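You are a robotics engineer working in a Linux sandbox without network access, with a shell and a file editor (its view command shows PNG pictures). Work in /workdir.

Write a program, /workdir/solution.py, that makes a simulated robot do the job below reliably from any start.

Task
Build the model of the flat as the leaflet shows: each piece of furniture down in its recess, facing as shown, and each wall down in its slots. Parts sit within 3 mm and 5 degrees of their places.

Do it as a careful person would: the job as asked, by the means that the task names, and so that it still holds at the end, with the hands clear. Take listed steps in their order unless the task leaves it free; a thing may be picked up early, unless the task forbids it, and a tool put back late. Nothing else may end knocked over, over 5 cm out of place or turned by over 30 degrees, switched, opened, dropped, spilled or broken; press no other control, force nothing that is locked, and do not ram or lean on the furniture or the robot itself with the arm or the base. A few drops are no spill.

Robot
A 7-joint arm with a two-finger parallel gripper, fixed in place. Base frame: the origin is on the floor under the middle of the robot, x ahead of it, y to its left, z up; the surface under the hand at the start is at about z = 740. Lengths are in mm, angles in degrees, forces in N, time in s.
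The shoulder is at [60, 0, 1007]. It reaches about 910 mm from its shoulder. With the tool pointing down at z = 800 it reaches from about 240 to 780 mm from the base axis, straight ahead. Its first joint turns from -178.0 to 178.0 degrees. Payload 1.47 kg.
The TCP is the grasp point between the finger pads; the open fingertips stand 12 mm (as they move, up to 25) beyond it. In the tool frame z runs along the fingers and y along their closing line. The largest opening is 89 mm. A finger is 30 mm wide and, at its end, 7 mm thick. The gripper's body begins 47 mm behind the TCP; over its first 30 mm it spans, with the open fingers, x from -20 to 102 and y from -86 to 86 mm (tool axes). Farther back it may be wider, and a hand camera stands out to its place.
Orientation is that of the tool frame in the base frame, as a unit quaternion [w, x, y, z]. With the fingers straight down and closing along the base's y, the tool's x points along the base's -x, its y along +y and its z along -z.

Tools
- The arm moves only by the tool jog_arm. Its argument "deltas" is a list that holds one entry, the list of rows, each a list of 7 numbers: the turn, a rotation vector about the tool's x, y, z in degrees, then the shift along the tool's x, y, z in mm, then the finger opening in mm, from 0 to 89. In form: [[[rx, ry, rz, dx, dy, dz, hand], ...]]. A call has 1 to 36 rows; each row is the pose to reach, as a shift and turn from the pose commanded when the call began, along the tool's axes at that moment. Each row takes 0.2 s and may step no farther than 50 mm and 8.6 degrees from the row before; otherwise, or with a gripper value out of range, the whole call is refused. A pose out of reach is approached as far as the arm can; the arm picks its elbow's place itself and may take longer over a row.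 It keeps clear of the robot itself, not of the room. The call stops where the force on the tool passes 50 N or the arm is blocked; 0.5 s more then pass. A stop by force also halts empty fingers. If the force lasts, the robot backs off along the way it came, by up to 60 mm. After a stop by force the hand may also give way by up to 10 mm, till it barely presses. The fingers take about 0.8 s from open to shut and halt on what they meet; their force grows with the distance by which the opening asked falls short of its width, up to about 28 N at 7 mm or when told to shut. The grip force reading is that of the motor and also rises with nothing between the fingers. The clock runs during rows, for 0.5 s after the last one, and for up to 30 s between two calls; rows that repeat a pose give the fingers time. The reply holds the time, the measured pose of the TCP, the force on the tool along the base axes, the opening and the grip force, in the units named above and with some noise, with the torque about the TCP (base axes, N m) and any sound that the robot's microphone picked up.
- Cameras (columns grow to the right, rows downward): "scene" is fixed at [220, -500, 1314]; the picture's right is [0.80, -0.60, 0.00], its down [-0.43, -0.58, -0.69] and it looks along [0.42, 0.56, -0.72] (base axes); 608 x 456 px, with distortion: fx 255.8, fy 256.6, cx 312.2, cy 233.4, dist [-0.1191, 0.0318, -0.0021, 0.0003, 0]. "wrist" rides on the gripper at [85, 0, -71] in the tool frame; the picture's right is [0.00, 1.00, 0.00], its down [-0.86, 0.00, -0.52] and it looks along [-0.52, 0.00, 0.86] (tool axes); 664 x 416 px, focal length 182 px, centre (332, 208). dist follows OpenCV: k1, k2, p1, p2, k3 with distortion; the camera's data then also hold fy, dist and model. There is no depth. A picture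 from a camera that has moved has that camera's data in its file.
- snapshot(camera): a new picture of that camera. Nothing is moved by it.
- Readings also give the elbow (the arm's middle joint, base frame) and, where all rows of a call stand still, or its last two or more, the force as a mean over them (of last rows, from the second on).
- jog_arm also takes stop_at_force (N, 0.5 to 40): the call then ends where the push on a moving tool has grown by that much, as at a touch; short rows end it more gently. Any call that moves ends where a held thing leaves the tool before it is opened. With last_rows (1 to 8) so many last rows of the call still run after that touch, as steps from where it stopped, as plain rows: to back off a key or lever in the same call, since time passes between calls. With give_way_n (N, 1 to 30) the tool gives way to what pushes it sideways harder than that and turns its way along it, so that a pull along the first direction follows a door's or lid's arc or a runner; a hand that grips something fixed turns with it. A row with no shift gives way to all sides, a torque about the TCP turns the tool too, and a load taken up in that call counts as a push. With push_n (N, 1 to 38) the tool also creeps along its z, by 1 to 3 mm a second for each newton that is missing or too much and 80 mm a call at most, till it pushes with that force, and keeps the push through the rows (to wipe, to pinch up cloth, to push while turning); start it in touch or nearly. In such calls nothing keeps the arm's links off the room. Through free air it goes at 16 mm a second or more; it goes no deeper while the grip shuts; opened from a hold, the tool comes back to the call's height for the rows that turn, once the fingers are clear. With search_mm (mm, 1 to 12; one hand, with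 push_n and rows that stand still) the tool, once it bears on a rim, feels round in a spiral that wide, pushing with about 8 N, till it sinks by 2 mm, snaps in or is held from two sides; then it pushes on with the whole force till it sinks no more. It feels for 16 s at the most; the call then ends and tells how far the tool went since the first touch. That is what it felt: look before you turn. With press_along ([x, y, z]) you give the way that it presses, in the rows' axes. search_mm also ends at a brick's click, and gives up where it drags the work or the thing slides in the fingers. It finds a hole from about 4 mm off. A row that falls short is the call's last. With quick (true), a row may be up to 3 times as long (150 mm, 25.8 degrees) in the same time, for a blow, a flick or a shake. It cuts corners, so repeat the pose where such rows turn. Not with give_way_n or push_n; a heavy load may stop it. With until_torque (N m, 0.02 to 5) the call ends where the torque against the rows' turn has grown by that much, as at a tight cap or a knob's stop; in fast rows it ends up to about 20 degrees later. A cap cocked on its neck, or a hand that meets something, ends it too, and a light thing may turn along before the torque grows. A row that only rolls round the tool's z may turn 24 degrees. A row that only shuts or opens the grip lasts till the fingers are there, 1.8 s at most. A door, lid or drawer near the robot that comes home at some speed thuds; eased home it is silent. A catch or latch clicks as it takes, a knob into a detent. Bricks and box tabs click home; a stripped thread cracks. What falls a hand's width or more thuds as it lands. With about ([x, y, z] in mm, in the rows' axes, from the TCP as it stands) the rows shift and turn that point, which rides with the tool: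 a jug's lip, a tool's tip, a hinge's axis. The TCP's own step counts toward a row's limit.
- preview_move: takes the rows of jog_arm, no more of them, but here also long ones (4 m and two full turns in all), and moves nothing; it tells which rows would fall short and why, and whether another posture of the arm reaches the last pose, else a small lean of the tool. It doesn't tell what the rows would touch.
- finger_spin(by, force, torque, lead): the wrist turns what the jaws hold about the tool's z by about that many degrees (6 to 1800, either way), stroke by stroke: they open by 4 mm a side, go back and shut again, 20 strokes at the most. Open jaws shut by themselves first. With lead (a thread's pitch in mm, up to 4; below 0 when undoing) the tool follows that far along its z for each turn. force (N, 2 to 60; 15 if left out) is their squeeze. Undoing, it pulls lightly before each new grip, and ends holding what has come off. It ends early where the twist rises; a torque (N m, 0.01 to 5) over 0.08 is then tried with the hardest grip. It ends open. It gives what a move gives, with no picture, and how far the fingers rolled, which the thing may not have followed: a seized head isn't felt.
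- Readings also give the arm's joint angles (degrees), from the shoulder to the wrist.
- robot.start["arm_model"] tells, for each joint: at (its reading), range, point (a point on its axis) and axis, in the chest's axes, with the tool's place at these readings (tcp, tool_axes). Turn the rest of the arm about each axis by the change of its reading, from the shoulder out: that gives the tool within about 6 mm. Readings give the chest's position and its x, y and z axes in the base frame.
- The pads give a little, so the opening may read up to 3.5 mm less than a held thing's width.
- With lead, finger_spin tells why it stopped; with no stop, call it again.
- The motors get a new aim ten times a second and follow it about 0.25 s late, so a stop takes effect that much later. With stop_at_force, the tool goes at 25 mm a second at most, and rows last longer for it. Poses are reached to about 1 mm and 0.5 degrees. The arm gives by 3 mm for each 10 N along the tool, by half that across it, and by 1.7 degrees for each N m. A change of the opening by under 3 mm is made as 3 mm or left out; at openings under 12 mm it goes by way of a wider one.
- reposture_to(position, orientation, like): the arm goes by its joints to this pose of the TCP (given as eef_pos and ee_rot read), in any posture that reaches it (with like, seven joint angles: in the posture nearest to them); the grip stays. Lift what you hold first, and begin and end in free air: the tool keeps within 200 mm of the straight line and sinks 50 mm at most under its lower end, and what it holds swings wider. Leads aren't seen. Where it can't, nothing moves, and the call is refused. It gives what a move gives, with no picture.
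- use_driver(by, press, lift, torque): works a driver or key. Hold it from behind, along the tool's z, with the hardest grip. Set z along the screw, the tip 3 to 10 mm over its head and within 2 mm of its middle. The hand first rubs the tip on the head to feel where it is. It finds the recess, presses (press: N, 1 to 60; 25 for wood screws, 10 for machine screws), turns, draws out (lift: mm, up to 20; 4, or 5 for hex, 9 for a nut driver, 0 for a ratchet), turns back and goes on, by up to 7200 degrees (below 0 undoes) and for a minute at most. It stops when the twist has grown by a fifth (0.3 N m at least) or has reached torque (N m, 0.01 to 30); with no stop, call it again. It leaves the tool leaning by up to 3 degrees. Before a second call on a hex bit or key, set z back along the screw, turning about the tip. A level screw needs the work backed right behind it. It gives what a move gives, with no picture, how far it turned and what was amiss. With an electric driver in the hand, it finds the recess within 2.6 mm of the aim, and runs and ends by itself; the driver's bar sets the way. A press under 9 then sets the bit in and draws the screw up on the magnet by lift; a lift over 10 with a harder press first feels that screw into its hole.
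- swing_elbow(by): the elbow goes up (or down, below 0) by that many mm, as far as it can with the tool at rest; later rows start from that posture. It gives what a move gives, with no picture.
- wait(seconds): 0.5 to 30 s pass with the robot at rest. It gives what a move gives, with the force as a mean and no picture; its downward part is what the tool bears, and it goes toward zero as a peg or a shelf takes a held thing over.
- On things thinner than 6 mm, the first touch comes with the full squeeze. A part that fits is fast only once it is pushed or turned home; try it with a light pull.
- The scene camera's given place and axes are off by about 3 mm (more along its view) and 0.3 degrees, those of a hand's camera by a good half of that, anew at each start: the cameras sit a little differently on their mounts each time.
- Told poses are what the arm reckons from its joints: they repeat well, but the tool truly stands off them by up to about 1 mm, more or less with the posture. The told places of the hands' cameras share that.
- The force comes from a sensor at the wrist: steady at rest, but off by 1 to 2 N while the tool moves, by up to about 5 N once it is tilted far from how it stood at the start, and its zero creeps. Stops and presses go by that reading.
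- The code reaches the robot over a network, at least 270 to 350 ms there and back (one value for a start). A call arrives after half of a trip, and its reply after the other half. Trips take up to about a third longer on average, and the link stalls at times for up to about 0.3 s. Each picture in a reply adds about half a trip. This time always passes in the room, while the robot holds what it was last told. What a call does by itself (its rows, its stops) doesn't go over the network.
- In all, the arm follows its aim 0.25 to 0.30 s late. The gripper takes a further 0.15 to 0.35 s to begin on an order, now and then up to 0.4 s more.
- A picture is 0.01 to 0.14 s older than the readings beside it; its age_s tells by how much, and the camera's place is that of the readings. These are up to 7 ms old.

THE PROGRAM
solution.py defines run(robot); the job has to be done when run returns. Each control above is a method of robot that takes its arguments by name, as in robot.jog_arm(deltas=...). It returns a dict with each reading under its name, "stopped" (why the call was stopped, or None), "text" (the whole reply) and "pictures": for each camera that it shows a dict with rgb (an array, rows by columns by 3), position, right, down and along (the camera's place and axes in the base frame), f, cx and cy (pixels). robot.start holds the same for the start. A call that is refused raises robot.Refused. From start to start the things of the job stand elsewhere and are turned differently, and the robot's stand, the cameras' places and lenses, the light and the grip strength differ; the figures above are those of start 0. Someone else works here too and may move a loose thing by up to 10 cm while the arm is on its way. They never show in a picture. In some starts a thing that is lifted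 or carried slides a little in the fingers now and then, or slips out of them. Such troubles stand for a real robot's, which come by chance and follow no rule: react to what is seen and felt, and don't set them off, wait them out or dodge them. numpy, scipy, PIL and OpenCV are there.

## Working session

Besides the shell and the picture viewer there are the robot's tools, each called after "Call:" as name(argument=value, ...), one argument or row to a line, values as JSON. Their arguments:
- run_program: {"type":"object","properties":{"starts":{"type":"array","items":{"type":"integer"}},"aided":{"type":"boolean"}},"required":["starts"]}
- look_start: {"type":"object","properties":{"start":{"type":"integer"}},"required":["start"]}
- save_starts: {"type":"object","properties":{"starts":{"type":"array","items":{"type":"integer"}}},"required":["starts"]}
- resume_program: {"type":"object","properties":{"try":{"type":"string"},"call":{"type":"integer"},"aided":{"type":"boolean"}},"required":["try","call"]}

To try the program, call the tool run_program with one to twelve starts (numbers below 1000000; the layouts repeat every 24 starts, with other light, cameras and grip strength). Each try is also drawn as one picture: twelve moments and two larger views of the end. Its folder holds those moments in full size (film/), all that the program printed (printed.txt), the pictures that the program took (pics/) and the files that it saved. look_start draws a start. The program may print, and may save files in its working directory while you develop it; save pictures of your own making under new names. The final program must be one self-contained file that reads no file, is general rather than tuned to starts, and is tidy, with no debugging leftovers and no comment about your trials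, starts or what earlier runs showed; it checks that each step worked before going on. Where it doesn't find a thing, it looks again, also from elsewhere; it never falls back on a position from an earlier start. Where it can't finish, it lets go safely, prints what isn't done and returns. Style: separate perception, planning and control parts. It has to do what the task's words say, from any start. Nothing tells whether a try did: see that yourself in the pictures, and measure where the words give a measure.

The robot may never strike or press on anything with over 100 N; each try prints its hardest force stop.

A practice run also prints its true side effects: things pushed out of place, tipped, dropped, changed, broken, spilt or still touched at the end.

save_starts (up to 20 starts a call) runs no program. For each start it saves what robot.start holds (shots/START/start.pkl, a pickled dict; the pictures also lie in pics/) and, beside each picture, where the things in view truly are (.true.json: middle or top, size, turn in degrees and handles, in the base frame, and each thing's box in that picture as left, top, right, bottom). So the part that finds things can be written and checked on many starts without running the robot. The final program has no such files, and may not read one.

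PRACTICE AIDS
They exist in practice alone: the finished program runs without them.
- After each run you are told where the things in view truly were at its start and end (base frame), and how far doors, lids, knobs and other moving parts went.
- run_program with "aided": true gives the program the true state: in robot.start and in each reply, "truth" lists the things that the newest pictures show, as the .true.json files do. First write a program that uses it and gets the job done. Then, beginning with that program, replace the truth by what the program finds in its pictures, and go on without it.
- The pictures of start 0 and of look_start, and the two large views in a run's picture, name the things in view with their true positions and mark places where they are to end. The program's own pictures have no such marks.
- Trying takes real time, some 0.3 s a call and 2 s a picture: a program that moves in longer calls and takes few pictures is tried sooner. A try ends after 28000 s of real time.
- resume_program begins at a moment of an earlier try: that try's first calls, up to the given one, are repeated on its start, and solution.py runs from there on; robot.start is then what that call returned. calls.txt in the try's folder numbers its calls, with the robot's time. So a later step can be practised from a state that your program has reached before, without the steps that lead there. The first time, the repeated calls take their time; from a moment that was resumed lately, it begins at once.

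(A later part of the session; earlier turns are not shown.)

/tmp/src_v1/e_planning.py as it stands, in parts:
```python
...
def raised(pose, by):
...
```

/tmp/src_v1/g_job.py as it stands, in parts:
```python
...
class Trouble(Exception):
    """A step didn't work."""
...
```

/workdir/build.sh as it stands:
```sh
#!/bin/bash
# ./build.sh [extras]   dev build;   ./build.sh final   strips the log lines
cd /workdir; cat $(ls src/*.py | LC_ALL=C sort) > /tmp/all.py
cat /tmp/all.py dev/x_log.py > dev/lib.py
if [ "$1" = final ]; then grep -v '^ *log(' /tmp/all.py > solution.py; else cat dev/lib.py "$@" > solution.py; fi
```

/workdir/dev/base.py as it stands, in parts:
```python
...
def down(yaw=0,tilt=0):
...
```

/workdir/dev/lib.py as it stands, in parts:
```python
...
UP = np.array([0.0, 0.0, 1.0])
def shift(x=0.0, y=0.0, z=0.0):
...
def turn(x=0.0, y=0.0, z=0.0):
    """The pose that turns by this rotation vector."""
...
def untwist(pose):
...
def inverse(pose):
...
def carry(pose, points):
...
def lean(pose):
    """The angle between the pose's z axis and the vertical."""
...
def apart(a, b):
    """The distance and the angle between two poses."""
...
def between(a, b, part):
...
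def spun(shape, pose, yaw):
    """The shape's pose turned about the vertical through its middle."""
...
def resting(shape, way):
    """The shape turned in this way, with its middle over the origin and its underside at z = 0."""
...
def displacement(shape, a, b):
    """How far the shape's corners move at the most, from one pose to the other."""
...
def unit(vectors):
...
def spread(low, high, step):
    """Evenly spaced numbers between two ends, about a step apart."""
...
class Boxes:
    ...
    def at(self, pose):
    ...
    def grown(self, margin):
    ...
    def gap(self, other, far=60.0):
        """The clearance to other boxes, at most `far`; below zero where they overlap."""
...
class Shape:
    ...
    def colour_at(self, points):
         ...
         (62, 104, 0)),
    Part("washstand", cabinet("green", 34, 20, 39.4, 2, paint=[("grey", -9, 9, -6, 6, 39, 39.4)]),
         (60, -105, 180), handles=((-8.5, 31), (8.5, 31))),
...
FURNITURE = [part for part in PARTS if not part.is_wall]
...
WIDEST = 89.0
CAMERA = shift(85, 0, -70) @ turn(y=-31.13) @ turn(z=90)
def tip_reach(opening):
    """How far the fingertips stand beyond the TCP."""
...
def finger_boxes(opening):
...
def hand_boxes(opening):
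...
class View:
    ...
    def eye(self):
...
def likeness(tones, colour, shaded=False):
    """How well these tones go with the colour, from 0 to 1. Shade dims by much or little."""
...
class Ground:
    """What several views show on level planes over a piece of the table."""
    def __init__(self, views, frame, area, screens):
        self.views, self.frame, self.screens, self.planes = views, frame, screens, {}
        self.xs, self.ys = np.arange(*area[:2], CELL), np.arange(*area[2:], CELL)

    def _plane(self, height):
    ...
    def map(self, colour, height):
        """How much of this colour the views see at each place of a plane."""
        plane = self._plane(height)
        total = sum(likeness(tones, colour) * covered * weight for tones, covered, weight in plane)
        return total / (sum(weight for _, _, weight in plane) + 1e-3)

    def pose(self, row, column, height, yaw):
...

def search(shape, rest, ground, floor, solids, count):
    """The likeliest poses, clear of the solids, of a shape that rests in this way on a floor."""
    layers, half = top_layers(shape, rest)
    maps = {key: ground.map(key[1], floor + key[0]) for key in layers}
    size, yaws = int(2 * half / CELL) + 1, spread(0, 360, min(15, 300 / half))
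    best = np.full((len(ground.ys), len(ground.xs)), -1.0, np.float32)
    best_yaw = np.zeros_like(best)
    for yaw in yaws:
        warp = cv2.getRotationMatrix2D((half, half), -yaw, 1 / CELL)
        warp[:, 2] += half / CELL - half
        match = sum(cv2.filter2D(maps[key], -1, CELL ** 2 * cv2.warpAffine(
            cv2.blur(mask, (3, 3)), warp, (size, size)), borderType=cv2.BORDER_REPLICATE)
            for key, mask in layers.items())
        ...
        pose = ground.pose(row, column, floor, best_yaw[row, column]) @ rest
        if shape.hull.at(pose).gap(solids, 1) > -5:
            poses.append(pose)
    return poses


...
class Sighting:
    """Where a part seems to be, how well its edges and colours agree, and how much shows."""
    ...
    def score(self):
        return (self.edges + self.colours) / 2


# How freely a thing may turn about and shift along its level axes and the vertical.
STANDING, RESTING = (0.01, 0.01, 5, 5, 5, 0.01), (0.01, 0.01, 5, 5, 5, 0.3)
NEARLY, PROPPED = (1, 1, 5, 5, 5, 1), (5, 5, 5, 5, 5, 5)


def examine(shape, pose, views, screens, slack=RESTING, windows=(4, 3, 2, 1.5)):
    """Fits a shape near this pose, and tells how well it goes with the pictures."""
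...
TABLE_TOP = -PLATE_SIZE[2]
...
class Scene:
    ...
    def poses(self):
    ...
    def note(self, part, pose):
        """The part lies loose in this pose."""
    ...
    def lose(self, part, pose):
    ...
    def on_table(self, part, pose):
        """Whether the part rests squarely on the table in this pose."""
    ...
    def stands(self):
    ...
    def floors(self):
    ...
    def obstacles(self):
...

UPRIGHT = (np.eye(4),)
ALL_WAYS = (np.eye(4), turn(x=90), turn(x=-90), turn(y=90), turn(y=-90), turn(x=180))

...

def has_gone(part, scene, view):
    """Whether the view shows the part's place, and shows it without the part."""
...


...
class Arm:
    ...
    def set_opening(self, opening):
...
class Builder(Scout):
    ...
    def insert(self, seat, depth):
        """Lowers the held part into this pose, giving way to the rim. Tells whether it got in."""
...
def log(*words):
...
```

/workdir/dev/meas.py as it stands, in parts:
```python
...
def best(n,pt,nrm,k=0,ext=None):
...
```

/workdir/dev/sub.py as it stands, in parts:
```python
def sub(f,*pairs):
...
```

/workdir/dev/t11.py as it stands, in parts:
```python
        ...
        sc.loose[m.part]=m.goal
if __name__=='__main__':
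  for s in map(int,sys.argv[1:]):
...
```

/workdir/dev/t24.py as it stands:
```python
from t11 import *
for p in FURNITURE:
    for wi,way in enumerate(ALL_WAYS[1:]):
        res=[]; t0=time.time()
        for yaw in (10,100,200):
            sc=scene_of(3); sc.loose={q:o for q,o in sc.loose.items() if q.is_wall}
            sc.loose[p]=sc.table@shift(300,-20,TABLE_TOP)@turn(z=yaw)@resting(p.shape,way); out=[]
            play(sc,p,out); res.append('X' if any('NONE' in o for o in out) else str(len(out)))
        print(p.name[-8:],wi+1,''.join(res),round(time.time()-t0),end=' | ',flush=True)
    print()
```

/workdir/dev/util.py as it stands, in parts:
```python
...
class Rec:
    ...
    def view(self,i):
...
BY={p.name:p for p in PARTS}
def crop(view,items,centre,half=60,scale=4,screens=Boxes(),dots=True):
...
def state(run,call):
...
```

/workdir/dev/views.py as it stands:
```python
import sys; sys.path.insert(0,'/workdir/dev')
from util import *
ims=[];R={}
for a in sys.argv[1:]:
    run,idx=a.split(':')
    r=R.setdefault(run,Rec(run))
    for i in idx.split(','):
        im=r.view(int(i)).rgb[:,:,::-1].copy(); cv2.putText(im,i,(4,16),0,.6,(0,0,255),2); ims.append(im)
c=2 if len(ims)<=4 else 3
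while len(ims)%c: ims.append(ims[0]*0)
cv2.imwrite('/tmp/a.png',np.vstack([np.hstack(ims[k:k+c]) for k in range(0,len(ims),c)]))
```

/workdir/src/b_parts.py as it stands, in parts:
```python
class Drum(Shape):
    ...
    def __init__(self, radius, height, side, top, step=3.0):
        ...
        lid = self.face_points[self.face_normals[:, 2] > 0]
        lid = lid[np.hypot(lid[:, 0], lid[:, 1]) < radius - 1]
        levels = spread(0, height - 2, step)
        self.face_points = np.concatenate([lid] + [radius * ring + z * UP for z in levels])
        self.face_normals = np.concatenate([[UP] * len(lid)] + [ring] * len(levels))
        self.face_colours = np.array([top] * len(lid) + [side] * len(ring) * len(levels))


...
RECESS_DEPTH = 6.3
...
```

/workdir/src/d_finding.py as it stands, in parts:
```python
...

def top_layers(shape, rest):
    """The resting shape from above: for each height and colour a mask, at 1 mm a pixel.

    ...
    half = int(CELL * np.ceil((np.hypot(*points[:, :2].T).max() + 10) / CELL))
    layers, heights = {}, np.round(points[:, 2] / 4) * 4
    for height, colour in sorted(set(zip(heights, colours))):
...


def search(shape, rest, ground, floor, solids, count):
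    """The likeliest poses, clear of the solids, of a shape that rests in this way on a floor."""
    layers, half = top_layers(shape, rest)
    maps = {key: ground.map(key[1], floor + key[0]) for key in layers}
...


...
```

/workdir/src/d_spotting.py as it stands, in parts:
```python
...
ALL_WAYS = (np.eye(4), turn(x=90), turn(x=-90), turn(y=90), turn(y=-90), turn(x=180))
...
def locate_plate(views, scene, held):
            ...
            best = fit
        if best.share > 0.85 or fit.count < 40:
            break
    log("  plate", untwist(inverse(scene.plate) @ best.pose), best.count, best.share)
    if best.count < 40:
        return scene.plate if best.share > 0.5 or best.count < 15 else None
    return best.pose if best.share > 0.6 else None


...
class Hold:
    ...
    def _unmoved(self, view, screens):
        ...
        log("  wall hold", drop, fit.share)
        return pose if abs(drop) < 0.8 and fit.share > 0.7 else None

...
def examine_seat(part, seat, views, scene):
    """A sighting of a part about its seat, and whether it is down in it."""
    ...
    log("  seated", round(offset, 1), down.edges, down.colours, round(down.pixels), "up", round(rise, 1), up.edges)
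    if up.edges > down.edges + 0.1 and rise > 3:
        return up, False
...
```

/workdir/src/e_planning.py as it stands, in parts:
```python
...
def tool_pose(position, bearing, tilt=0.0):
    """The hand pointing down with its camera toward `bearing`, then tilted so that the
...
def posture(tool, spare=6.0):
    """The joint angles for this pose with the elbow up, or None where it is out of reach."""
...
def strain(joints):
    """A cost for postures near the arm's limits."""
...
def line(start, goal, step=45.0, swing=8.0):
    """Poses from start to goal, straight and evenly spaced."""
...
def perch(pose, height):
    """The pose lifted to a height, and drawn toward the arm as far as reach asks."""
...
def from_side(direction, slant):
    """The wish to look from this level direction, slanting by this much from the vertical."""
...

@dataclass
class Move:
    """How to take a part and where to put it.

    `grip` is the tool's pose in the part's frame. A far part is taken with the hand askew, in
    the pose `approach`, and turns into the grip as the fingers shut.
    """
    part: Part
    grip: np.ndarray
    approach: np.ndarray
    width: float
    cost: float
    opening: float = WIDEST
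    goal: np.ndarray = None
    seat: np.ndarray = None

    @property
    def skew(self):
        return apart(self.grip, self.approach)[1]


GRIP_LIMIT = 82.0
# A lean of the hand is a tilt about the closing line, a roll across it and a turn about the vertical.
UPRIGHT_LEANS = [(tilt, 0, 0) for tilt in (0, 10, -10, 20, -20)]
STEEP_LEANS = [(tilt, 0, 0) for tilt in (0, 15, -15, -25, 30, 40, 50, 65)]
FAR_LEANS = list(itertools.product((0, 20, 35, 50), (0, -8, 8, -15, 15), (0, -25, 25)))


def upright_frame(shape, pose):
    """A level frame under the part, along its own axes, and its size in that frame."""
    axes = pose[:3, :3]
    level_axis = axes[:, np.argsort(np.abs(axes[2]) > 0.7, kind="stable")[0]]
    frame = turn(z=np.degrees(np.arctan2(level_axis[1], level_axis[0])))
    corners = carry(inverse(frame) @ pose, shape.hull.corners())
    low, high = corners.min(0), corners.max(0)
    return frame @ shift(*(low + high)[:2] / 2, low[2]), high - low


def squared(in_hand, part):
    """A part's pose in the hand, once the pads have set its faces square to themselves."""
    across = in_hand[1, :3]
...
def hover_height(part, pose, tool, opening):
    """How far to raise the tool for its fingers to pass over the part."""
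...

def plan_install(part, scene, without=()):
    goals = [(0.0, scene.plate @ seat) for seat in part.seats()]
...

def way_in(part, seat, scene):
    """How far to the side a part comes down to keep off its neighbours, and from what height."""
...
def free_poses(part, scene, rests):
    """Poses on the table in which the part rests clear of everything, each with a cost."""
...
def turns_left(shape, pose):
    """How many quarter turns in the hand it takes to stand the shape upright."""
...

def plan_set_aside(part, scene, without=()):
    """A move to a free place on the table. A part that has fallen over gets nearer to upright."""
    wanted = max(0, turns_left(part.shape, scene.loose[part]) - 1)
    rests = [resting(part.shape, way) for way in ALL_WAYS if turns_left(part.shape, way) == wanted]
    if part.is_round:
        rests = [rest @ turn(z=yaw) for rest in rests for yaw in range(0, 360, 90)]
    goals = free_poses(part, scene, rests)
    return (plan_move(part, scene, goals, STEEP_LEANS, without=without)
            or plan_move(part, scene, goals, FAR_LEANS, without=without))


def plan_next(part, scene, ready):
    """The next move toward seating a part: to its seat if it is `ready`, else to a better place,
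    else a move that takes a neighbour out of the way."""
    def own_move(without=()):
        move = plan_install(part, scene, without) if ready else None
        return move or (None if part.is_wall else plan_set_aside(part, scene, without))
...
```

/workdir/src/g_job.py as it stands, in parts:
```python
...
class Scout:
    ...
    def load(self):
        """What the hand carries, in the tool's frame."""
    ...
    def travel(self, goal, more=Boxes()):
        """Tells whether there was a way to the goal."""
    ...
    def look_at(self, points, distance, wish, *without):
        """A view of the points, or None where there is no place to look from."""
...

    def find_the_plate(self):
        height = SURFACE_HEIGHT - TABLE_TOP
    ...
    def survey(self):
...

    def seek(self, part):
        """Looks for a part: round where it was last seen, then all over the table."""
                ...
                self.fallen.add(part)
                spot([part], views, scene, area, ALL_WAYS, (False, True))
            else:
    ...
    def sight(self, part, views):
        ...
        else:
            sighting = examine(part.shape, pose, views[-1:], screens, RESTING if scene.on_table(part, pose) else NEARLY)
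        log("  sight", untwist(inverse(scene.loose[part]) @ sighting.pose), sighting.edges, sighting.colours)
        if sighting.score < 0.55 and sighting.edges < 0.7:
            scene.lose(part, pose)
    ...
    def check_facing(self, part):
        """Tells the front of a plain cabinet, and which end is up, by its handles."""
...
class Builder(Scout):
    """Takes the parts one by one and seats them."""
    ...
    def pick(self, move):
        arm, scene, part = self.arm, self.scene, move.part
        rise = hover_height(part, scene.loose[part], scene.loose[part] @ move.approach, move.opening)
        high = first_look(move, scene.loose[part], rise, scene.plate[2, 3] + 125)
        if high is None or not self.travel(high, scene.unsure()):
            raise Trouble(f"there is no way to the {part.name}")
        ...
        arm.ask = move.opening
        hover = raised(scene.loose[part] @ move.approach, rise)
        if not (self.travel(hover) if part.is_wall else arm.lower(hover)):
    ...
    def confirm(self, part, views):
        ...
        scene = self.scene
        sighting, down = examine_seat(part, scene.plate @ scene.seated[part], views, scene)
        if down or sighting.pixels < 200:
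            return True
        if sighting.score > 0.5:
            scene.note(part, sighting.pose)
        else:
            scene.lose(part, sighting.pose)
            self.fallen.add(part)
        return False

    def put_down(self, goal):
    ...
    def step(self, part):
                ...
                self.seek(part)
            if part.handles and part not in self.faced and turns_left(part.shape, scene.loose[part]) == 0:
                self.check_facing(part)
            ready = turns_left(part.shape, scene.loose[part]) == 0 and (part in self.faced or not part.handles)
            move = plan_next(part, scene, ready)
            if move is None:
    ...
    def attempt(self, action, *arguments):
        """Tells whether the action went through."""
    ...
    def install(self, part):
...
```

```bash
cd /workdir && python3 - <<'P'
import sys; sys.path.insert(0,'dev')
from sub import sub
sub('src/d_spotting.py',
 'return pose if abs(drop) < 0.8 and fit.share > 0.7 else None','return pose if drop < 2.5 and fit.share > 0.7 else None',
 'if up.edges > down.edges + 0.1 and rise > 3:','if up.edges > down.edges + 0.1 and rise > 0.75 * RECESS_DEPTH:',
 '''        if best.share > 0.85 or fit.count < 40:
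            break''','''        if best.share > 0.85 or fit.count < 60:
            break''',
 '''    if best.count < 40:
        return scene.plate if best.share > 0.5 or best.count < 15 else None
    return best.pose if best.share > 0.6 else None''','''    if best.count < 60 and (best.count < 40 or best.share < 0.8):
        return scene.plate
    return best.pose if best.share > 0.6 else None''')
sub('src/b_parts.py','''        lid = lid[np.hypot(lid[:, 0], lid[:, 1]) < radius - 1]
        levels = spread(0, height - 2, step)
        self.face_points = np.concatenate([lid] + [radius * ring + z * UP for z in levels])
        self.face_normals = np.concatenate([[UP] * len(lid)] + [ring] * len(levels))
        self.face_colours = np.array([top] * len(lid) + [side] * len(ring) * len(levels))''',
'''        lid = lid[np.hypot(lid[:, 0], lid[:, 1]) < radius - 1]
        levels = spread(0, height - 2, step)
        self.face_points = np.concatenate([lid, lid - height * UP] + [radius * ring + z * UP for z in levels])
        self.face_normals = np.concatenate([[UP] * len(lid), [-UP] * len(lid)] + [ring] * len(levels))
        self.face_colours = np.array([top] * len(lid) + [side] * (len(lid) + len(ring) * len(levels)))''')
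P
./build.sh dev/x_rec.py && python3 dev/views.py 024_start5:84,85,88,89
```

```text
(no output)
```

View /tmp/a.png

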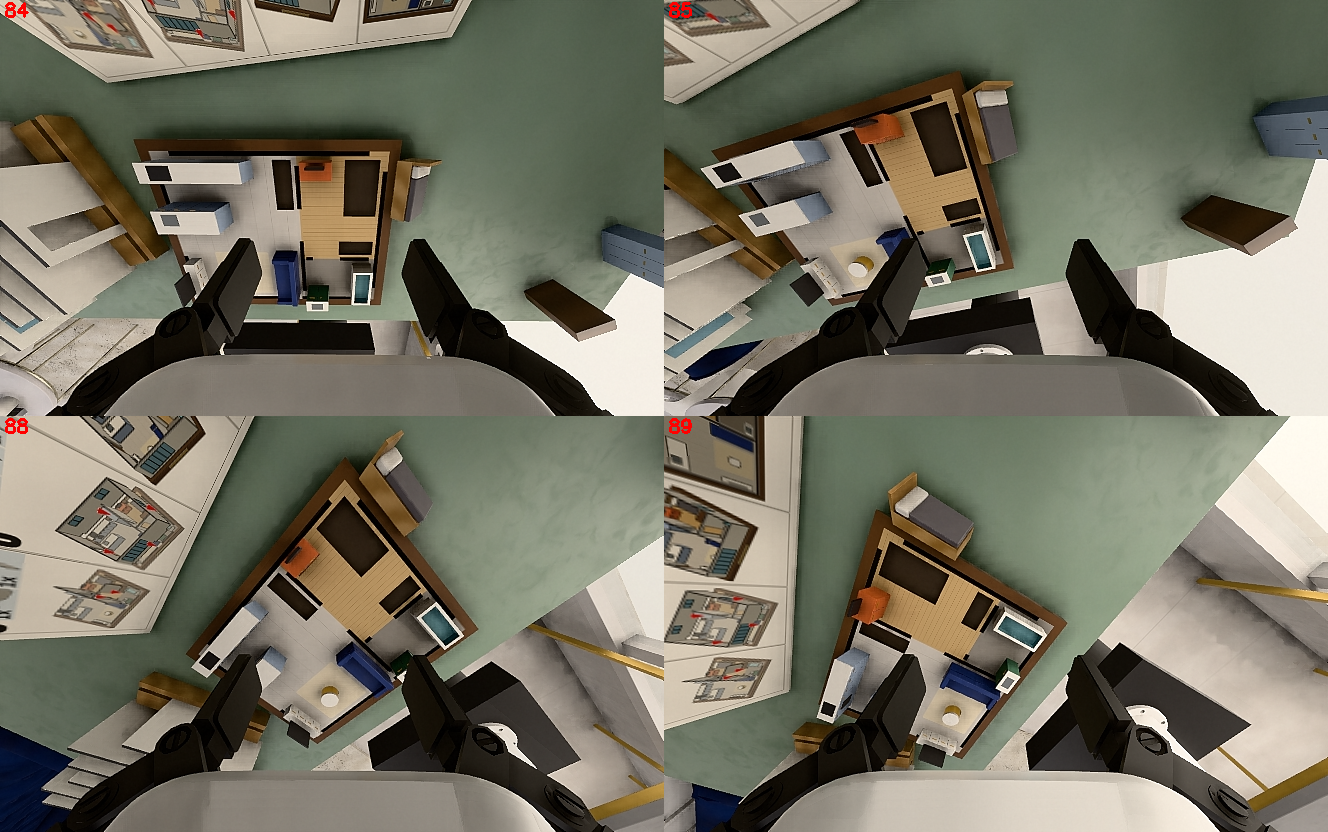

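```bash
cd /workdir && python3 - <<'P'
import sys; sys.path.insert(0,'dev')
from sub import sub
sub('src/d_finding.py',
'''        self.views, self.frame, self.screens, self.planes = views, frame, screens, {}
''','''        self.views, self.frame, self.screens, self.planes, self.maps = views, frame, screens, {}, {}
''',
'''        plane = self._plane(height)
        total = sum(likeness(tones, colour) * covered * weight for tones, covered, weight in plane)
        return total / (sum(weight for _, _, weight in plane) + 1e-3)
''','''        if (colour, height) not in self.maps:
            plane = self._plane(height)
            total = sum(likeness(tones, colour) * covered * weight for tones, covered, weight in plane)
            self.maps[colour, height] = total / (sum(weight for _, _, weight in plane) + 1e-3)
        return self.maps[colour, height]
''',
'''def search(shape, rest, ground, floor, solids, count):
    """The likeliest poses, clear of the solids, of a shape that rests in this way on a floor."""''',
'''def search(shape, rest, ground, floor, solids, count, propped=False):
    """The likeliest poses, clear of the solids, of a shape that rests in this way on a floor.
    If it is propped, it has to touch them."""''',
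'''        if shape.hull.at(pose).gap(solids, 1) > -5:
''','''        gap = shape.blocks.at(pose).gap(solids, 12)
        if -10 < gap < 10 if propped else gap > -5:
''',
'''NEARLY, PROPPED = (1, 1, 5, 5, 5, 1), (5, 5, 5, 5, 5, 5)''','''NEARLY, PROPPED, TOPPLED = (1, 1, 5, 5, 5, 1), (5, 5, 5, 5, 5, 5), (15, 15, 15, 10, 10, 10)''')
s=open('src/d_spotting.py').read()
a=s.index('UPRIGHT = (np.eye(4),)'); b=s.index('def has_gone')
s=s[:a]+'''FLAT_WAYS = (np.eye(4), turn(x=90), turn(x=-90), turn(y=90), turn(y=-90), turn(x=180))
OBLIQUE = [angle for angle in np.arange(22.5, 360, 22.5) if angle % 90]
EDGE_WAYS = [turn(x=angle) @ way for angle in OBLIQUE for way in (np.eye(4), turn(z=90), turn(y=90))]
CORNER_WAYS = [turn(x=angle) @ turn(z=yaw) for angle in range(30, 180, 30) for yaw in range(0, 360, 30)
               if angle != 90 and yaw % 90]


def examine_both_ways(shape, pose, views, screens, *options):
    return max((examine(shape, spun(shape, pose, yaw), views, screens, *options) for yaw in (0, 180)),
               key=lambda sighting: sighting.score)


def spot(parts, views, scene, area):
    """Adds to the scene those of the parts that stand upright in an area of the table, the surest first."""
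    while views:
        screens = scene.screens()
        ground = Ground(views, scene.table, area, screens)
        found = [(examine_both_ways(part.shape, pose, views, screens), part)
                 for part in parts if part not in scene.poses()
                 for pose in search(part.shape, np.eye(4), ground, TABLE_TOP, screens, 4)]
        log("   spot", [(p.name[-6:], round(s.edges, 2), round(s.colours, 2), round(s.pixels)) for s, p in sorted(found, key=lambda q: -q[0].score)[:6]])
        found = sorted([pair for pair in found if pair[0].score > 0.55 and pair[0].pixels > 120],
                       key=lambda pair: -pair[0].score)
        known = len(scene.loose)
        for sighting, part in found:
            if (part not in scene.loose and sighting.score > found[0][0].score - 0.12
                    and part.shape.hull.at(sighting.pose).gap(scene.parts(), 1) > -2):
                scene.note(part, sighting.pose)
        if len(scene.loose) == known:
            return


def fallen_sightings(part, ways, ground, scene):
    """Sightings of a part that lies in one of these ways on the table, or on what stands there."""
    shape, screens = part.shape, scene.screens(part)
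    for way, floor in itertools.product(ways, (TABLE_TOP, TABLE_TOP + 28, TABLE_TOP + 56)):
        propped = floor > TABLE_TOP or ways is not FLAT_WAYS
        for pose in search(shape, resting(shape, way), ground, floor, screens, 3, propped):
            for yaw in (0, 180) if ways is FLAT_WAYS else (0,):
                sighting = examine(shape, spun(shape, pose, yaw), ground.views, screens, TOPPLED, (6, 4, 3, 2, 1.5))
                if sighting.pixels > 120 and shape.blocks.at(sighting.pose).gap(screens + scene.floors()) > -8:
                    yield sighting


def spot_fallen(part, views, scene, area):
    """The best sighting in an area of a part that may lie anyhow, the likelier ways first."""
    ground, best = Ground(views, scene.table, area, scene.screens(part)), Sighting(None, 0, 0, 0)
    for ways in (FLAT_WAYS, EDGE_WAYS, CORNER_WAYS):
        found = sorted(fallen_sightings(part, ways, ground, scene), key=lambda sighting: -sighting.merit)
        log("   fallen", len(found), [(round(s.edges, 2), round(s.colours, 2), round(lean(s.pose)), *np.round(s.pose[:3, 3]).tolist()) for s in found[:3]])
        best = max([best] + found, key=lambda sighting: sighting.merit)
        if best.edges > 0.72 and best.colours > 0.65:
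            break
    return best


'''+s[b:]
open('src/d_spotting.py','w').write(s)
sub('src/d_finding.py','''        return (self.edges + self.colours) / 2
''','''        return (self.edges + self.colours) / 2

    @property
    def merit(self):
        """A score that neither edges nor colours alone can earn."""
        return self.edges * self.colours
''')
sub('src/e_planning.py','ALL_WAYS','FLAT_WAYS')
P
./build.sh dev/x_rec.py; cat > dev/t40.py <<'P'
from util import *
import lib
lib.log=lambda *w: print(*[str(x).replace('np.float64','') for x in w])
def test(run,call,name,idx):
    R=Rec(run); sc,d=state(run,call); p=BY[name]; V=[R.view(i) for i in idx]
    x,y,_=carry(inverse(sc.table),sc.lost[p][:3,3]); t0=time.time()
    b=spot_fallen(p,V,sc,(x-220,x+220,y-220,y+220)); print(name,round(time.time()-t0),'s',b.edges,b.colours,untwist(b.pose),carry(b.pose,p.shape.hull.centres[0]))
    return [crop(v,[(p.shape,b.pose)],carry(b.pose,p.shape.hull.centres[0]),50,3,sc.screens()) for v in V]
if __name__=='__main__':
    ims=test('024_start5',296,'bed',[84,85])+test('024_start11',218,'washstand',[61,62])+test('024_start11',371,'larder',[104,105])
    cv2.imwrite('/tmp/a.png',np.hstack(ims))
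P
cd dev && python3 t40.py
```

```text
   fallen 78 [(0.48, (0.75), 177, 496.0, -66.0, 807.0), (0.46, (0.77), 172, 497.0, -66.0, 809.0), (0.43, (0.8), 178, 522.0, -16.0, 802.0)]
   fallen 242 [(0.88, (0.89), 45, 544.0, -131.0, 757.0), (0.89, (0.89), 45, 544.0, -132.0, 757.0), (0.61, (0.77), 36, 545.0, -132.0, 754.0)]
bed 160 s 0.8838821490467937 0.8935835764804583 [  35.97   34.98  -85.28  544.25 -131.42  756.76] [ 544.   -145.65  770.82]
   fallen 74 [(0.83, (0.8), 90, 387.0, -102.0, 756.0), (0.82, (0.8), 90, 387.0, -102.0, 756.0), (0.79, (0.71), 177, 382.0, -122.0, 773.0)]
washstand 4 s 0.8278688524590164 0.8032285467140652 [  59.96  -75.22   60.38  387.01 -102.5   756.41] [ 382.8  -121.74  756.33]
   fallen 32 [(0.75, (0.95), 90, 562.0, -206.0, 774.0), (0.75, (0.95), 90, 604.0, -281.0, 774.0), (0.75, (0.95), 90, 604.0, -281.0, 774.0)]
larder 4 s 0.7531645569620253 0.9484891637706309 [  45.19   82.32  -50.44  562.44 -205.74  774.22] [ 583.17 -243.42  774.32]
```

```bash
cd /workdir/dev && cat > /tmp/prof.py <<'P'
import sys; sys.path.insert(0,'/workdir/dev')
import cProfile,pstats
from t40 import *
pr=cProfile.Profile(); pr.enable(); test('024_start5',296,'bed',[84,85]); pr.disable()
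pstats.Stats(pr).sort_stats('cumtime').print_stats(14)
P
python3 /tmp/prof.py | cut -c1-130 | tail -24
```

```text
   fallen 242 [(0.88, (0.89), 45, 544.0, -131.0, 757.0), (0.89, (0.89), 45, 544.0, -132.0, 757.0), (0.61, (0.77), 36, 545.0, -132.
bed 157 s 0.8838821490467937 0.8935835764804583 [  35.97   34.98  -85.28  544.25 -131.42  756.76] [ 544.   -145.65  770.82]
         5211990 function calls (5199365 primitive calls) in 157.340 seconds

   Ordered by: cumulative time
   List reduced from 398 to 14 due to restriction <14>

   ncalls  tottime  percall  cumtime  percall filename:lineno(function)
        1    0.000    0.000  157.341  157.341 /workdir/dev/t40.py:4(test)
        1    0.000    0.000  157.240  157.240 /workdir/dev/lib.py:1021(spot_fallen)
   4602/3    0.005    0.000  157.239   52.413 {built-in method builtins.sorted}
      322    0.008    0.000  157.238    0.488 /workdir/dev/lib.py:1009(fallen_sightings)
      126    0.750    0.006  132.508    1.052 /workdir/dev/lib.py:807(search)
    12142    0.681    0.000  130.030    0.011 {built-in method builtins.sum}
   120054    0.422    0.000  128.422    0.001 /workdir/dev/lib.py:818(<genexpr>)
   111621  125.069    0.001  125.069    0.001 {filter2D}
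      338    0.008    0.000   24.520    0.073 /workdir/dev/lib.py:861(examine)
      338    0.290    0.001   19.935    0.059 /workdir/dev/lib.py:588(fit_pose)
     4220    0.203    0.000   16.068    0.004 /workdir/dev/lib.py:504(sees)
     4346    3.674    0.001   15.347    0.004 /workdir/dev/lib.py:146(hide)
     3380    0.925    0.000   14.909    0.004 /workdir/dev/lib.py:536(find_edges)
   333382   13.884    0.000   13.884    0.000 {method 'reduce' of 'numpy.ufunc' objects}
```

```bash
cd /workdir && python3 - <<'P'
import sys; sys.path.insert(0,'dev')
from sub import sub
sub('src/d_finding.py',
'def top_layers(shape, rest):','def top_layers(shape, rest, step):',
'np.round(points[:, 2] / 4) * 4','np.round(points[:, 2] / step) * step',
'layers, half = top_layers(shape, rest)','layers, half = top_layers(shape, rest, 9 if propped else 4)')
sub('src/d_spotting.py','(TABLE_TOP, TABLE_TOP + 28, TABLE_TOP + 56)','(TABLE_TOP, TABLE_TOP + 27, TABLE_TOP + 54)')
s=open('src/e_planning.py').read()
a=s.index('@dataclass\nclass Move'); b=s.index('def plan_install')
s=s[:a]+'''@dataclass
class Move:
    """How to take a part and where to put it.

    `grip` is the tool's pose in the part's frame. A far part is taken with the hand askew, in
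    the pose `approach`, and turns into the grip as the fingers shut. The hand comes from the
    direction `way`, which is straight up unless the part leans.
    """
    part: Part
    grip: np.ndarray
    approach: np.ndarray
    way: np.ndarray
    width: float
    cost: float
    opening: float = WIDEST
    goal: np.ndarray = None
    seat: np.ndarray = None

    @property
    def skew(self):
        return apart(self.grip, self.approach)[1]

    def hover(self, pose, opening):
        """The tool's pose over the part, from which it comes down."""
        tool = pose @ self.approach
        top = (carry(pose, self.part.shape.hull.corners()) @ self.way).max()
        return shift(*self.way * (top + 10 - (finger_boxes(opening).at(tool).corners() @ self.way).min())) @ tool


GRIP_LIMIT = 82.0
# A lean of the hand is a tilt about the closing line, a roll across it and a turn about the vertical.
UPRIGHT_LEANS = [(tilt, 0, 0) for tilt in (0, 10, -10, 20, -20)]
STEEP_LEANS = [(tilt, 0, 0) for tilt in (0, 15, -15, -25, 30, 40, 50, 65)]
FAR_LEANS = list(itertools.product((0, 20, 35, 50), (0, -8, 8, -15, 15), (0, -25, 25)))


def grip_frames(part, pose):
    """For each line along which the pads may close on the part: a frame under it, with y along
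    that line and x level, and the part's size in that frame."""
    up, shape = pose[2, :3], part.shape
    yaws = np.arange(0, 360, 30) + np.degrees(np.arctan2(up[1], up[0])) if part.is_round else range(0, 360, 90)
    for closing in [turn(z=yaw)[:3, 0] for yaw in yaws] + [UP, -UP]:
        if abs(closing @ up) < 0.75:
            frame, along = np.eye(4), unit(np.cross(closing, up))
            frame[:3, :3] = np.c_[along, closing, np.cross(along, closing)]
            corners = shape.hull.corners() @ frame[:3, :3]
            low, high = corners.min(0), corners.max(0)
            size = high - low
            if part.is_round and closing[2] == 0:
                size[1] = shape.size[1]
            yield frame @ shift(*(low + high)[:2] / 2, low[2]), size


def squared(in_hand, part):
    """A part's pose in the hand, once the pads have set its faces square to themselves."""
    across = in_hand[1, :3]
    across = across * [1, 1, 0] if part.is_round and abs(across[2]) < 0.7 else np.eye(3)[np.abs(across).argmax()] * across
    correction = turn(*np.degrees(np.cross(in_hand[:3, :3] @ unit(across), [0, 1, 0])))
    pivot = np.array([0, 0, 10.0])
    return shift(*pivot) @ correction @ shift(*-pivot) @ in_hand


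PAD = np.array(list(itertools.product(spread(-15, 15, 3), [0], spread(-33, 0, 3))))


def pad_contact(shape, grip, width):
    """The area on which both pads bear, and its middle in the part's frame."""
    pads = [carry(grip, PAD + [0, side * (width / 2 - 0.6), tip_reach(width)]) for side in (-1, 1)]
    both = (shape.colour_at(pads[0]) != "") & (shape.colour_at(pads[1]) != "")
    return 9.0 * both.sum(), np.mean(pads, axis=0)[both].mean(0) if both.any() else np.zeros(3)


def grips(part, pose, leans, sunk):
    """The ways to take a part, the cheapest first. The fingertips stay `sunk` above its underside."""
    shape, found = part.shape, []
    for (base, (length, width, tall)), (tilt, roll, yaw) in itertools.product(grip_frames(part, pose), leans):
        if width > GRIP_LIMIT:
            continue
        lowest = sunk + 3 + np.abs(np.sin(np.radians([tilt, roll]))) @ [15, width / 2 + 16]
        heights = {max(lowest, tall - depth) for depth in ((30, 20) if part.is_wall else (45, 32, 18))}
        reach = length / 2 - (30 if part.is_wall else 12 if sunk or roll or yaw else 0)
        balance = carry(inverse(base), shape.weight_point)[0] if part.is_wall else 0
        steps = (12, 24, 40, 60, 80, 100) if sunk or roll or yaw else (4, 8, 12, 17, 24, 32, 40, 50)
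        offsets = [balance] + [side * offset for offset in steps for side in (-1, 1) if offset <= reach]
        way = (pose @ base)[:3, 2]
        for height, offset in itertools.product(heights, offsets):
            upright = base @ tool_pose((offset, 0, height), 0, tilt) @ shift(z=-tip_reach(width))
            grip = inverse(squared(inverse(upright), part))
            grip = grip @ shift(y=carry(inverse(grip), shape.hull.centres[0])[1])
            area, middle = pad_contact(shape, grip, width)
            if area < (170 if sunk else 100) or hand_boxes(width + 3).at(grip).gap(shape.blocks, 2) < 0.5:
                continue
            cost = (abs(tilt) / 12 + abs(roll) / 4 + abs(yaw) / 10 + 250 / area + 2.5 * (width > length + 1)
                    + np.linalg.norm(((middle - shape.weight_point) @ base[:3, :3])[:2]) / 15 + 6 * (1 - way[2]))
            pads = base @ shift(*carry(inverse(base), middle))
            approach = pads @ turn(z=yaw) @ turn(x=roll) @ inverse(pads) @ (upright if roll or yaw else grip)
            found.append(Move(part, grip, approach, way, width, cost))
    return sorted(found, key=lambda move: move.cost)


def first_look(move, pose, height):
    """Where the hand looks at a part from before it comes down. A wall's end has to show."""
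    tool = move.hover(pose, move.opening)
    if move.part.is_wall:
        tool, end = raised(tool, max(15, height - tool[2, 3])), move.part.shape.high[0]
        along = pose[:3, 0] * np.sign(pose[:3, 0] @ tool[:3, 0])
        camera = (carry(tool, CAMERA[:3, 3]) - pose[:3, 3]) @ along
        places = [shift(*along * way) @ tool for way in (max(0, end + 10 - camera), 30 - end - camera)]
        tool = next((place for place in places if posture(place) is not None), tool)
    return perch(tool, height)


def approach_cost(tool, start, openings, obstacles, least):
    """The cost of coming straight to this pose from the start, and the best of the openings for it."""
    angles = posture(tool)
    if angles is None or posture(start) is None:
        return np.inf, None
    best, poses = (np.inf, None), [start] + line(start, tool, 20)
    for rank, opening in enumerate(openings):
        hand = hand_boxes(opening)
        gap = min(hand.at(pose).gap(obstacles, 8) for pose in poses)
        if gap >= least:
            best = min(best, (strain(angles) + 0.3 * rank + (8 - gap) / 4, opening))
        if gap >= 8:
            break
    return best


def plan_move(part, scene, goals, leans, sunk=0.0, without=()):
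    """The cheapest way to take a loose part to one of the goals, each (cost, pose)."""
    pose, best = scene.loose[part], None
    things, floors = scene.parts(part, *without) + scene.stands().grown(4), scene.floors()
    for move in grips(part, pose, leans, sunk):
        limit = np.inf if best is None else best.cost
        if move.cost >= limit:
            break
        tool, closed = pose @ move.approach, hand_boxes(move.width)
        if posture(tool) is None or closed.at(tool).gap(floors, 3) < 2:
            continue
        openings = sorted({min(WIDEST, move.width + 0.8 * move.skew + more) for more in (18, 12, 8)}, reverse=True)
        openings = [opening for opening in openings if hand_boxes(opening).at(tool).gap(floors, 3) > 1]
        if not openings or move.skew > 1 and (openings[-1] == WIDEST
                                              or part.shape.hull.at(tool @ inverse(move.grip)).gap(things, 5) < 4):
            continue
        start = raised(tool, 115) if part.is_wall else move.hover(pose, move.width)
        cost, opening = approach_cost(tool, start, openings, things + floors.grown([0, 0, -6]), 2)
        for goal_cost, goal in goals:
            if move.cost + cost + goal_cost >= limit:
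                break
            end = goal @ move.grip
            if end[2, 2] > -0.4 or closed.at(end).gap(floors, 3) < 2:
                continue
            last, _ = approach_cost(end, raised(end, 115 if part.is_wall else 45),
                                    [min(WIDEST, move.width + 7)], things, 1.5)
            if move.cost + cost + goal_cost + last < limit:
                limit = move.cost + cost + goal_cost + last
                best = replace(move, cost=limit, opening=opening, goal=goal)
    return best


'''+s[b:]
a=s.index('def plan_set_aside'); b=s.index('def plan_next')
s=s[:a]+'''def plan_set_aside(part, scene, without=()):
    """A move to a free place on the table. A part that has fallen over gets nearer to upright if it can."""
    turns = turns_left(part.shape, scene.loose[part])
    for wanted in sorted({max(0, turns - 1), turns}):
        rests = [resting(part.shape, way) for way in FLAT_WAYS if turns_left(part.shape, way) == wanted]
        if part.is_round:
            rests = [rest @ turn(z=yaw) for rest in rests for yaw in range(0, 360, 90)]
        goals = free_poses(part, scene, rests)
        for leans in (STEEP_LEANS, FAR_LEANS):
            move = plan_move(part, scene, goals, leans, without=without)
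            if move:
                return move
    return None


'''+s[b:]
open('src/e_planning.py','w').write(s)
sub('src/g_job.py',
'''        rise = hover_height(part, scene.loose[part], scene.loose[part] @ move.approach, move.opening)
        high = first_look(move, scene.loose[part], rise, scene.plate[2, 3] + 125)
''','''        high = first_look(move, scene.loose[part], scene.plate[2, 3] + 125)
''',
'hover = raised(scene.loose[part] @ move.approach, rise)','hover = move.hover(scene.loose[part], move.opening)')
P
./build.sh dev/x_rec.py; cd dev; timeout 550 python3 t24.py
```

```text
Traceback (most recent call last):
  File "/workdir/dev/t24.py", line 1, in <module>
    from t11 import *
  File "/workdir/dev/t11.py", line 2, in <module>
    PL=json.load(open('dev/plates.json'))
                 ~~~~^^^^^^^^^^^^^^^^^^^
FileNotFoundError: [Errno 2] No such file or directory: 'dev/plates.json'
```

```bash
cd /workdir; sed -i 's/ALL_WAYS/FLAT_WAYS/' dev/*.py; timeout 560 python3 dev/t24.py
```

```text
 counter 1 222 5 |  counter 2 222 5 |  counter 3 111 3 |  counter 4 111 3 |  counter 5 222 6 | 
n island 1 111 5 | n island 2 111 5 | n island 3 111 3 | n island 4 111 3 | n island 5 222 6 | 
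tv unit 1 666 18 | tv unit 2 666 20 | tv unit 3 111 3 | tv unit 4 111 3 | tv unit 5 222 6 | 
ee table 1 111 5 | ee table 2 111 5 | ee table 3 111 5 | ee table 4 111 5 | ee table 5 222 14 | 
sofa 1 222 6 | sofa 2 666 14 | sofa 3 111 3 | sofa 4 111 3 | sofa 5 222 5 | 
desk 1 111 1 | desk 2 111 1 | desk 3 111 2 | desk 4 111 2 | desk 5 222 6 | 
ashstand 1 111 1 | ashstand 2 111 1 | ashstand 3 111 2 | ashstand 4 111 2 | ashstand 5 222 5 | 
bathtub 1 111 4 | bathtub 2 111 4 | bathtub 3 111 5 | bathtub 4 111 5 | bathtub 5 222 7 | 
bed 1 111 4 | bed 2 111 3 | bed 3 111 3 | bed 4 111 3 | bed 5 222 7 | 
wardrobe 1 111 2 | wardrobe 2 111 2 | wardrobe 3 111 4 | wardrobe 4 111 4 | wardrobe 5 222 7 | 
larder 1 111 2 | larder 2 111 2 | larder 3 111 3 | larder 4 111 3 | larder 5 222 6 | 
```

```bash
cd /workdir && python3 - <<'P'
import sys; sys.path.insert(0,'dev')
from sub import sub
s=open('src/e_planning.py').read()
a=s.index('def pad_contact'); b=s.index('def first_look')
s=s[:a]+'''def pad_contact(shape, tip):
    """How pads with their tips at this pose meet the part: how far apart they are then, how far
    off its middle, on what area both bear, and round which point."""
    points, axis, solid = carry(tip, PAD), np.abs(tip[:3, 1]).argmax(), shape.spans[:len(shape.blocks)]
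    under = np.delete((points[:, None] > solid[..., 0]) & (points[:, None] < solid[..., 1]), axis, 2).all(2)
    low, high = np.where(under, solid[:, axis, 0], 1e3).min(1), np.where(under, solid[:, axis, 1], -1e3).max(1)
    both = under.any(1) & (low < low.min() + 0.6) & (high > high.max() - 0.6)
    across = ((low.min() + high.max()) / 2 - shape.hull.centres[0, axis]) * np.sign(tip[axis, 1])
    return high.max() - low.min(), across, 9.0 * both.sum(), points[both].sum(0) / max(1, both.sum())


def grip_places(part, base, size, tilt, roll, sunk):
    """Where along a grip frame and how high the fingertips may be: `sunk` above the underside at least."""
    length, width, tall = size
    lowest = sunk + 3 + np.abs(np.sin(np.radians([tilt, roll]))) @ [15, width / 2 + 16]
    heights = {max(lowest, tall - depth) for depth in ((30, 20) if part.is_wall else (45, 32, 18))}
    if sunk or roll:
        steps = [step for step in (12, 24, 40, 60, 80, 100) if step <= length / 2 - (30 if part.is_wall else 12)]
    else:
        steps = np.linspace(0, length / 2, 9)[1:]
    balance = carry(inverse(base), part.shape.weight_point)[0] if part.is_wall else 0
    return itertools.product([balance] + [side * step for step in steps for side in (-1, 1)], heights)


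def grips(part, pose, leans, sunk):
    """The ways to take a part, the cheapest first. One that is to be `sunk` is taken at its widest."""
    shape, found = part.shape, []
    for (base, size), (tilt, roll, yaw) in itertools.product(grip_frames(part, pose), leans):
        way = (pose @ base)[:3, 2]
        for offset, height in grip_places(part, base, size, tilt, roll, sunk):
            tip = base @ tool_pose((offset, 0, height), 0, tilt)
            width, across, area, middle = pad_contact(shape, tip)
            span, grip = size[1] + 2 * abs(across), tip @ shift(0, across, -tip_reach(width))
            if (area < (170 if sunk else 100) or span > GRIP_LIMIT or sunk and span > width + 1
                    or hand_boxes(width + 6).at(grip).gap(shape.blocks, 2) < 1.5):
                continue
            cost = (abs(tilt) / 12 + abs(roll) / 4 + abs(yaw) / 10 + 6 * (1 - way[2]) + 250 / area
                    + 2.5 * (width > size[0] + 1) + (span - width) / 6
                    + np.linalg.norm(((middle - shape.weight_point) @ base[:3, :3])[:2]) / 15)
            pads = base @ shift(*carry(inverse(base), middle))
            approach = pads @ turn(z=yaw) @ turn(x=roll) @ inverse(pads) @ grip
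            found.append(Move(part, grip, approach, way, width, span, cost))
    return sorted(found, key=lambda move: move.cost)


'''+s[b:]
open('src/e_planning.py','w').write(s)
sub('src/e_planning.py','''    width: float
    cost: float
''','''    width: float
    span: float
    cost: float
''',
'''    direction `way`, which is straight up unless the part leans.
''','''    direction `way`, which is straight up unless the part leans. The pads end up `width` apart,
    and need `span` to pass the part.
''',
'min(WIDEST, move.width + 0.8 * move.skew + more)','min(WIDEST, move.span + 0.8 * move.skew + more)')
P
./build.sh dev/x_rec.py; (timeout 560 python3 dev/t24.py > /tmp/o1 2>&1 &) ; timeout 560 python3 dev/t11.py 0 1 2 3 4 5 6 7 8 9 10 11 | cut -c1-330; cat /tmp/o1
```

```text
0 2 
1 3 washstand aside c6.1 t25>25 sk0 w20/38 | back wall  c9.0 t20>20 sk0 w6/24
2 2 larder  c4.6 t20>20 sk0 w70/88
3 2 
4 1 
5 2 
6 1 
7 2 bathtub aside c6.2 t15>15 sk0 w66/84
8 2 
9 13 larder aside c2.9 t0>0 sk0 w24/42 | chen counter aside c13.2 t50>50 sk25 w24/62 | sofa  c5.4 t10>10 sk0 w34/42 | washstand aside c9.8 t40>40 sk0 w34/46
10 3 chen counter aside c3.3 t8>0 sk8 w24/48
11 2 
 counter 1 222 7 |  counter 2 222 7 |  counter 3 111 5 |  counter 4 111 5 |  counter 5 222 8 | 
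```

```bash
cd /workdir; sleep 200; cat /tmp/o1; timeout 300 python3 dev/t11.py 12 13 14 15 16 17 18 19 20 21 22 23 | cut -c1-330
```

```text
 counter 1 222 7 |  counter 2 222 7 |  counter 3 111 5 |  counter 4 111 5 |  counter 5 222 8 | 
n island 1 111 6 | n island 2 111 6 | n island 3 111 5 | n island 4 111 5 | n island 5 222 9 | 
tv unit 1 111 3 | tv unit 2 131 6 | tv unit 3 111 4 | tv unit 4 111 4 | tv unit 5 222 8 | 
ee table 1 111 15 | ee table 2 111 15 | ee table 3 111 16 | ee table 4 111 16 | ee table 5 222 43 | 
sofa 1 222 10 | sofa 2 222 9 | sofa 3 111 7 | sofa 4 111 6 | sofa 5 222 8 | 
desk 1 111 2 | desk 2 111 2 | desk 3 111 3 | 12 2 sofa  c5.0 t10>10 sk0 w34/42
13 2 
14 2 
15 1 
16 2 
17 2 bathtub aside c8.3 t40>40 sk0 w66/84
18 2 
19 1 
20 2 tchen island  c4.2 t20>20 sk0 w32/50
21 1 
22 1 
23 2 
```

```bash
cd /workdir && python3 - <<'P'
import sys; sys.path.insert(0,'dev')
from sub import sub
sub('src/e_planning.py','''        way = (pose @ base)[:3, 2]
        for offset, height in grip_places(part, base, size, tilt, roll, sunk):
''','''        way = (pose @ base)[:3, 2]
        for offset, height in grip_places(part, base, size, tilt, roll, sunk) if size[1] <= GRIP_LIMIT else []:
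''')
sub('src/d_spotting.py','''            break
    return best


def has_gone''','''            break
    if best.pose is None:
        return best
    flat = examine(part.shape, laid_flat(part.shape, best.pose, scene.table), views, scene.screens(part))
    return flat if flat.merit > best.merit - 0.07 and displacement(part.shape, flat.pose, best.pose) < 8 else best


def laid_flat(shape, pose, table):
    """The nearest pose in which the shape lies squarely on the table."""
    axis = np.abs(pose[2, :3]).argmax()
    nearest_up = pose[:3, axis] * np.sign(pose[2, axis])
    way = turn(*np.degrees(np.arccos(min(1, nearest_up[2]))) * unit(np.cross(nearest_up, UP))) @ pose
    return shift(*carry(pose, shape.hull.centres[0])[:2], table[2, 3] + TABLE_TOP) @ resting(shape, way)


def has_gone''')
sub('src/g_job.py','''    def find_the_plate(self):''','''    def look_round(self, point, *without):
        """Near views of a point from three sides."""
        wishes = [from_side((self.scene.table @ turn(z=yaw))[:3, 0], 35) for yaw in (30, 150, 270)]
        views = [self.look_at(point[None], 170, wish, *without) for wish in wishes]
        return [view for view in views if view is not None]

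    def find_the_plate(self):''',
'''    def seek(self, part):''','''    def find_fallen(self, part, views, area):
        """Looks for a part that may lie anyhow, and makes sure of it from nearby."""
        scene = self.scene
        sighting = spot_fallen(part, views, scene, area)
        if sighting.merit < 0.3:
            return
        middle = carry(sighting.pose, part.shape.hull.centres[0])
        scene.lose(part, sighting.pose)
        x, y, _ = carry(inverse(scene.table), middle)
        sighting = spot_fallen(part, self.look_round(middle + 10 * UP) or views, scene, (x - 100, x + 100, y - 100, y + 100))
        if sighting.merit > 0.38:
            scene.note(part, sighting.pose)

    def seek(self, part):''',
'spot([part], views, scene, area, ALL_WAYS, (False, True))','self.find_fallen(part, views, area)',
'''        else:
            sighting = examine(part.shape, pose, views[-1:], screens, RESTING if scene.on_table(part, pose) else NEARLY)
''','''        elif scene.on_table(part, pose):
            sighting = examine(part.shape, pose, views[-1:], screens)
        else:
            sighting = examine(part.shape, pose, views, screens, NEARLY)
''',
'''        if sighting.score < 0.55 and sighting.edges < 0.7:''','''        if sighting.merit < 0.3 and sighting.edges < 0.7:''',
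'''        sighting, down = examine_seat(part, scene.plate @ scene.seated[part], views, scene)
        if down or sighting.pixels < 200:
            return True
        if sighting.score > 0.5:
            scene.note(part, sighting.pose)
        else:
            scene.lose(part, sighting.pose)
            self.fallen.add(part)
        return False
''','''        seat = scene.plate @ scene.seated[part]
        sighting, down = examine_seat(part, seat, views, scene)
        if not down and sighting.pixels > 200:
            views = views + self.look_round(carry(seat, part.shape.size[2] * UP), part)
            sighting, down = examine_seat(part, seat, views, scene)
        if down or sighting.pixels <= 200:
            return True
        if sighting.merit > 0.45:
            scene.note(part, sighting.pose)
        else:
            scene.lose(part, sighting.pose)
            self.fallen.add(part)
        return False
''',
'''            if part.handles and part not in self.faced and turns_left(part.shape, scene.loose[part]) == 0:
                self.check_facing(part)
            ready = turns_left(part.shape, scene.loose[part]) == 0 and (part in self.faced or not part.handles)
''','''            if part.handles and part not in self.faced and lean(scene.loose[part]) < 3:
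                self.check_facing(part)
            ready = part.is_wall or lean(scene.loose[part]) < 3 and (part in self.faced or not part.handles)
''')
P
for s in 15 21 5 11; do grep "^ sight" /tmp/l$s | awk '{e=$(NF-1); c=$NF; if (e*c<0.45) printf "%s/%s ", e, c}'; echo; done
cat > dev/x_drop.py <<'P'


# ---- development: let go of each part once on its way, to practise finding it again
_seat, _dropped = Builder.seat, set()
_DROP = globals().get("_DROP", lambda part: not part.is_wall)
def _seat2(self):
    arm, scene, part, seat = self.arm, self.scene, self.move.part, self.move.seat
    if part in _dropped or not _DROP(part):
        return _seat(self)
    _dropped.add(part)
    rng = np.random.default_rng(int(abs(arm.aim[0, 3]) * 100))
    side, height = way_in(part, seat, scene)
    goal = scene.plate @ shift(*side, part.depth + height) @ seat @ inverse(self.hold.pose)
    for _ in range(20):
        f = rng.uniform(*globals().get("_SPAN", (0.35, 1.0)))
        pose = between(arm.aim, goal, f); pose[2, 3] = max(goal[2, 3], arm.aim[2, 3])
        for up in range(0, 150, 10):
            if (self.load() + hand_boxes(arm.opening)).at(raised(pose, up)).gap(scene.obstacles(), 30) > 22: break
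        pose = raised(pose, up)
        if posture(pose) is not None and self.travel(pose): break
    else:
        return _seat(self)
    log("  DROP", part.name, round(f, 2), carry(inverse(scene.plate) @ arm.pose @ self.hold.pose, np.zeros(3)))
    ask = arm.ask
    try:
        arm.set_opening(min(WIDEST, arm.opening + 8))
    except Trouble:
        pass
    arm.set_opening(ask)
    raise Trouble("dropped on purpose")
Builder.seat = _seat2
def _build_f(self):
    self.survey()
    for _ in range(2):
        for part in FURNITURE: self.install(part)
        self.attempt(self.inspect, FURNITURE)
        if all(part in self.scene.seated for part in FURNITURE): break
if not globals().get("_WALLS"): Builder.build = _build_f
P
./build.sh dev/x_rec.py dev/x_drop.py; python3 -c "import solution"; cd dev; python3 t40.py | cut -c1-200
```

```text
.43/.96 .42/.97 .45/.97 .44/.88 
.69/.62 .66/.43 
.39/.74 .44/.68 .3/.75 .26/.86 .43/.75 .27/.62 .3/.74 .32/.83 .37/.75 .28/.62 .58/.7 .57/.62 .46/.68 .54/.58 .39/.68 .43/.92 

   fallen 73 [(0.49, (0.81), 175, 497.0, -49.0, 807.0), (0.48, (0.82), 175, 496.0, -49.0, 806.0), (0.48, (0.81), 179, 522.0, -15.0, 801.0)]
   fallen 233 [(0.88, (0.89), 45, 544.0, -131.0, 757.0), (0.89, (0.89), 45, 544.0, -132.0, 757.0), (0.61, (0.77), 36, 545.0, -132.0, 754.0)]
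bed 90 s 0.8838821490467937 0.8935835764804582 [  35.97   34.98  -85.28  544.25 -131.42  756.76] [ 544.   -145.65  770.82]
   fallen 67 [(0.83, (0.8), 90, 387.0, -102.0, 756.0), (0.82, (0.8), 90, 387.0, -102.0, 756.0), (0.79, (0.71), 177, 382.0, -122.0, 773.0)]
washstand 4 s 0.8114754098360656 0.8073199194913064 [  59.86  -74.81   59.86  387.2  -102.51  756.85] [ 382.88 -121.73  756.85]
   fallen 28 [(0.75, (0.95), 90, 562.0, -206.0, 774.0), (0.75, (0.95), 90, 604.0, -281.0, 774.0), (0.75, (0.95), 90, 604.0, -281.0, 774.0)]
larder 3 s 0.7626582278481012 0.9183599500247769 [  47.65   80.55  -47.65  564.38 -204.58  775.03] [ 585.09 -242.26  775.03]
```

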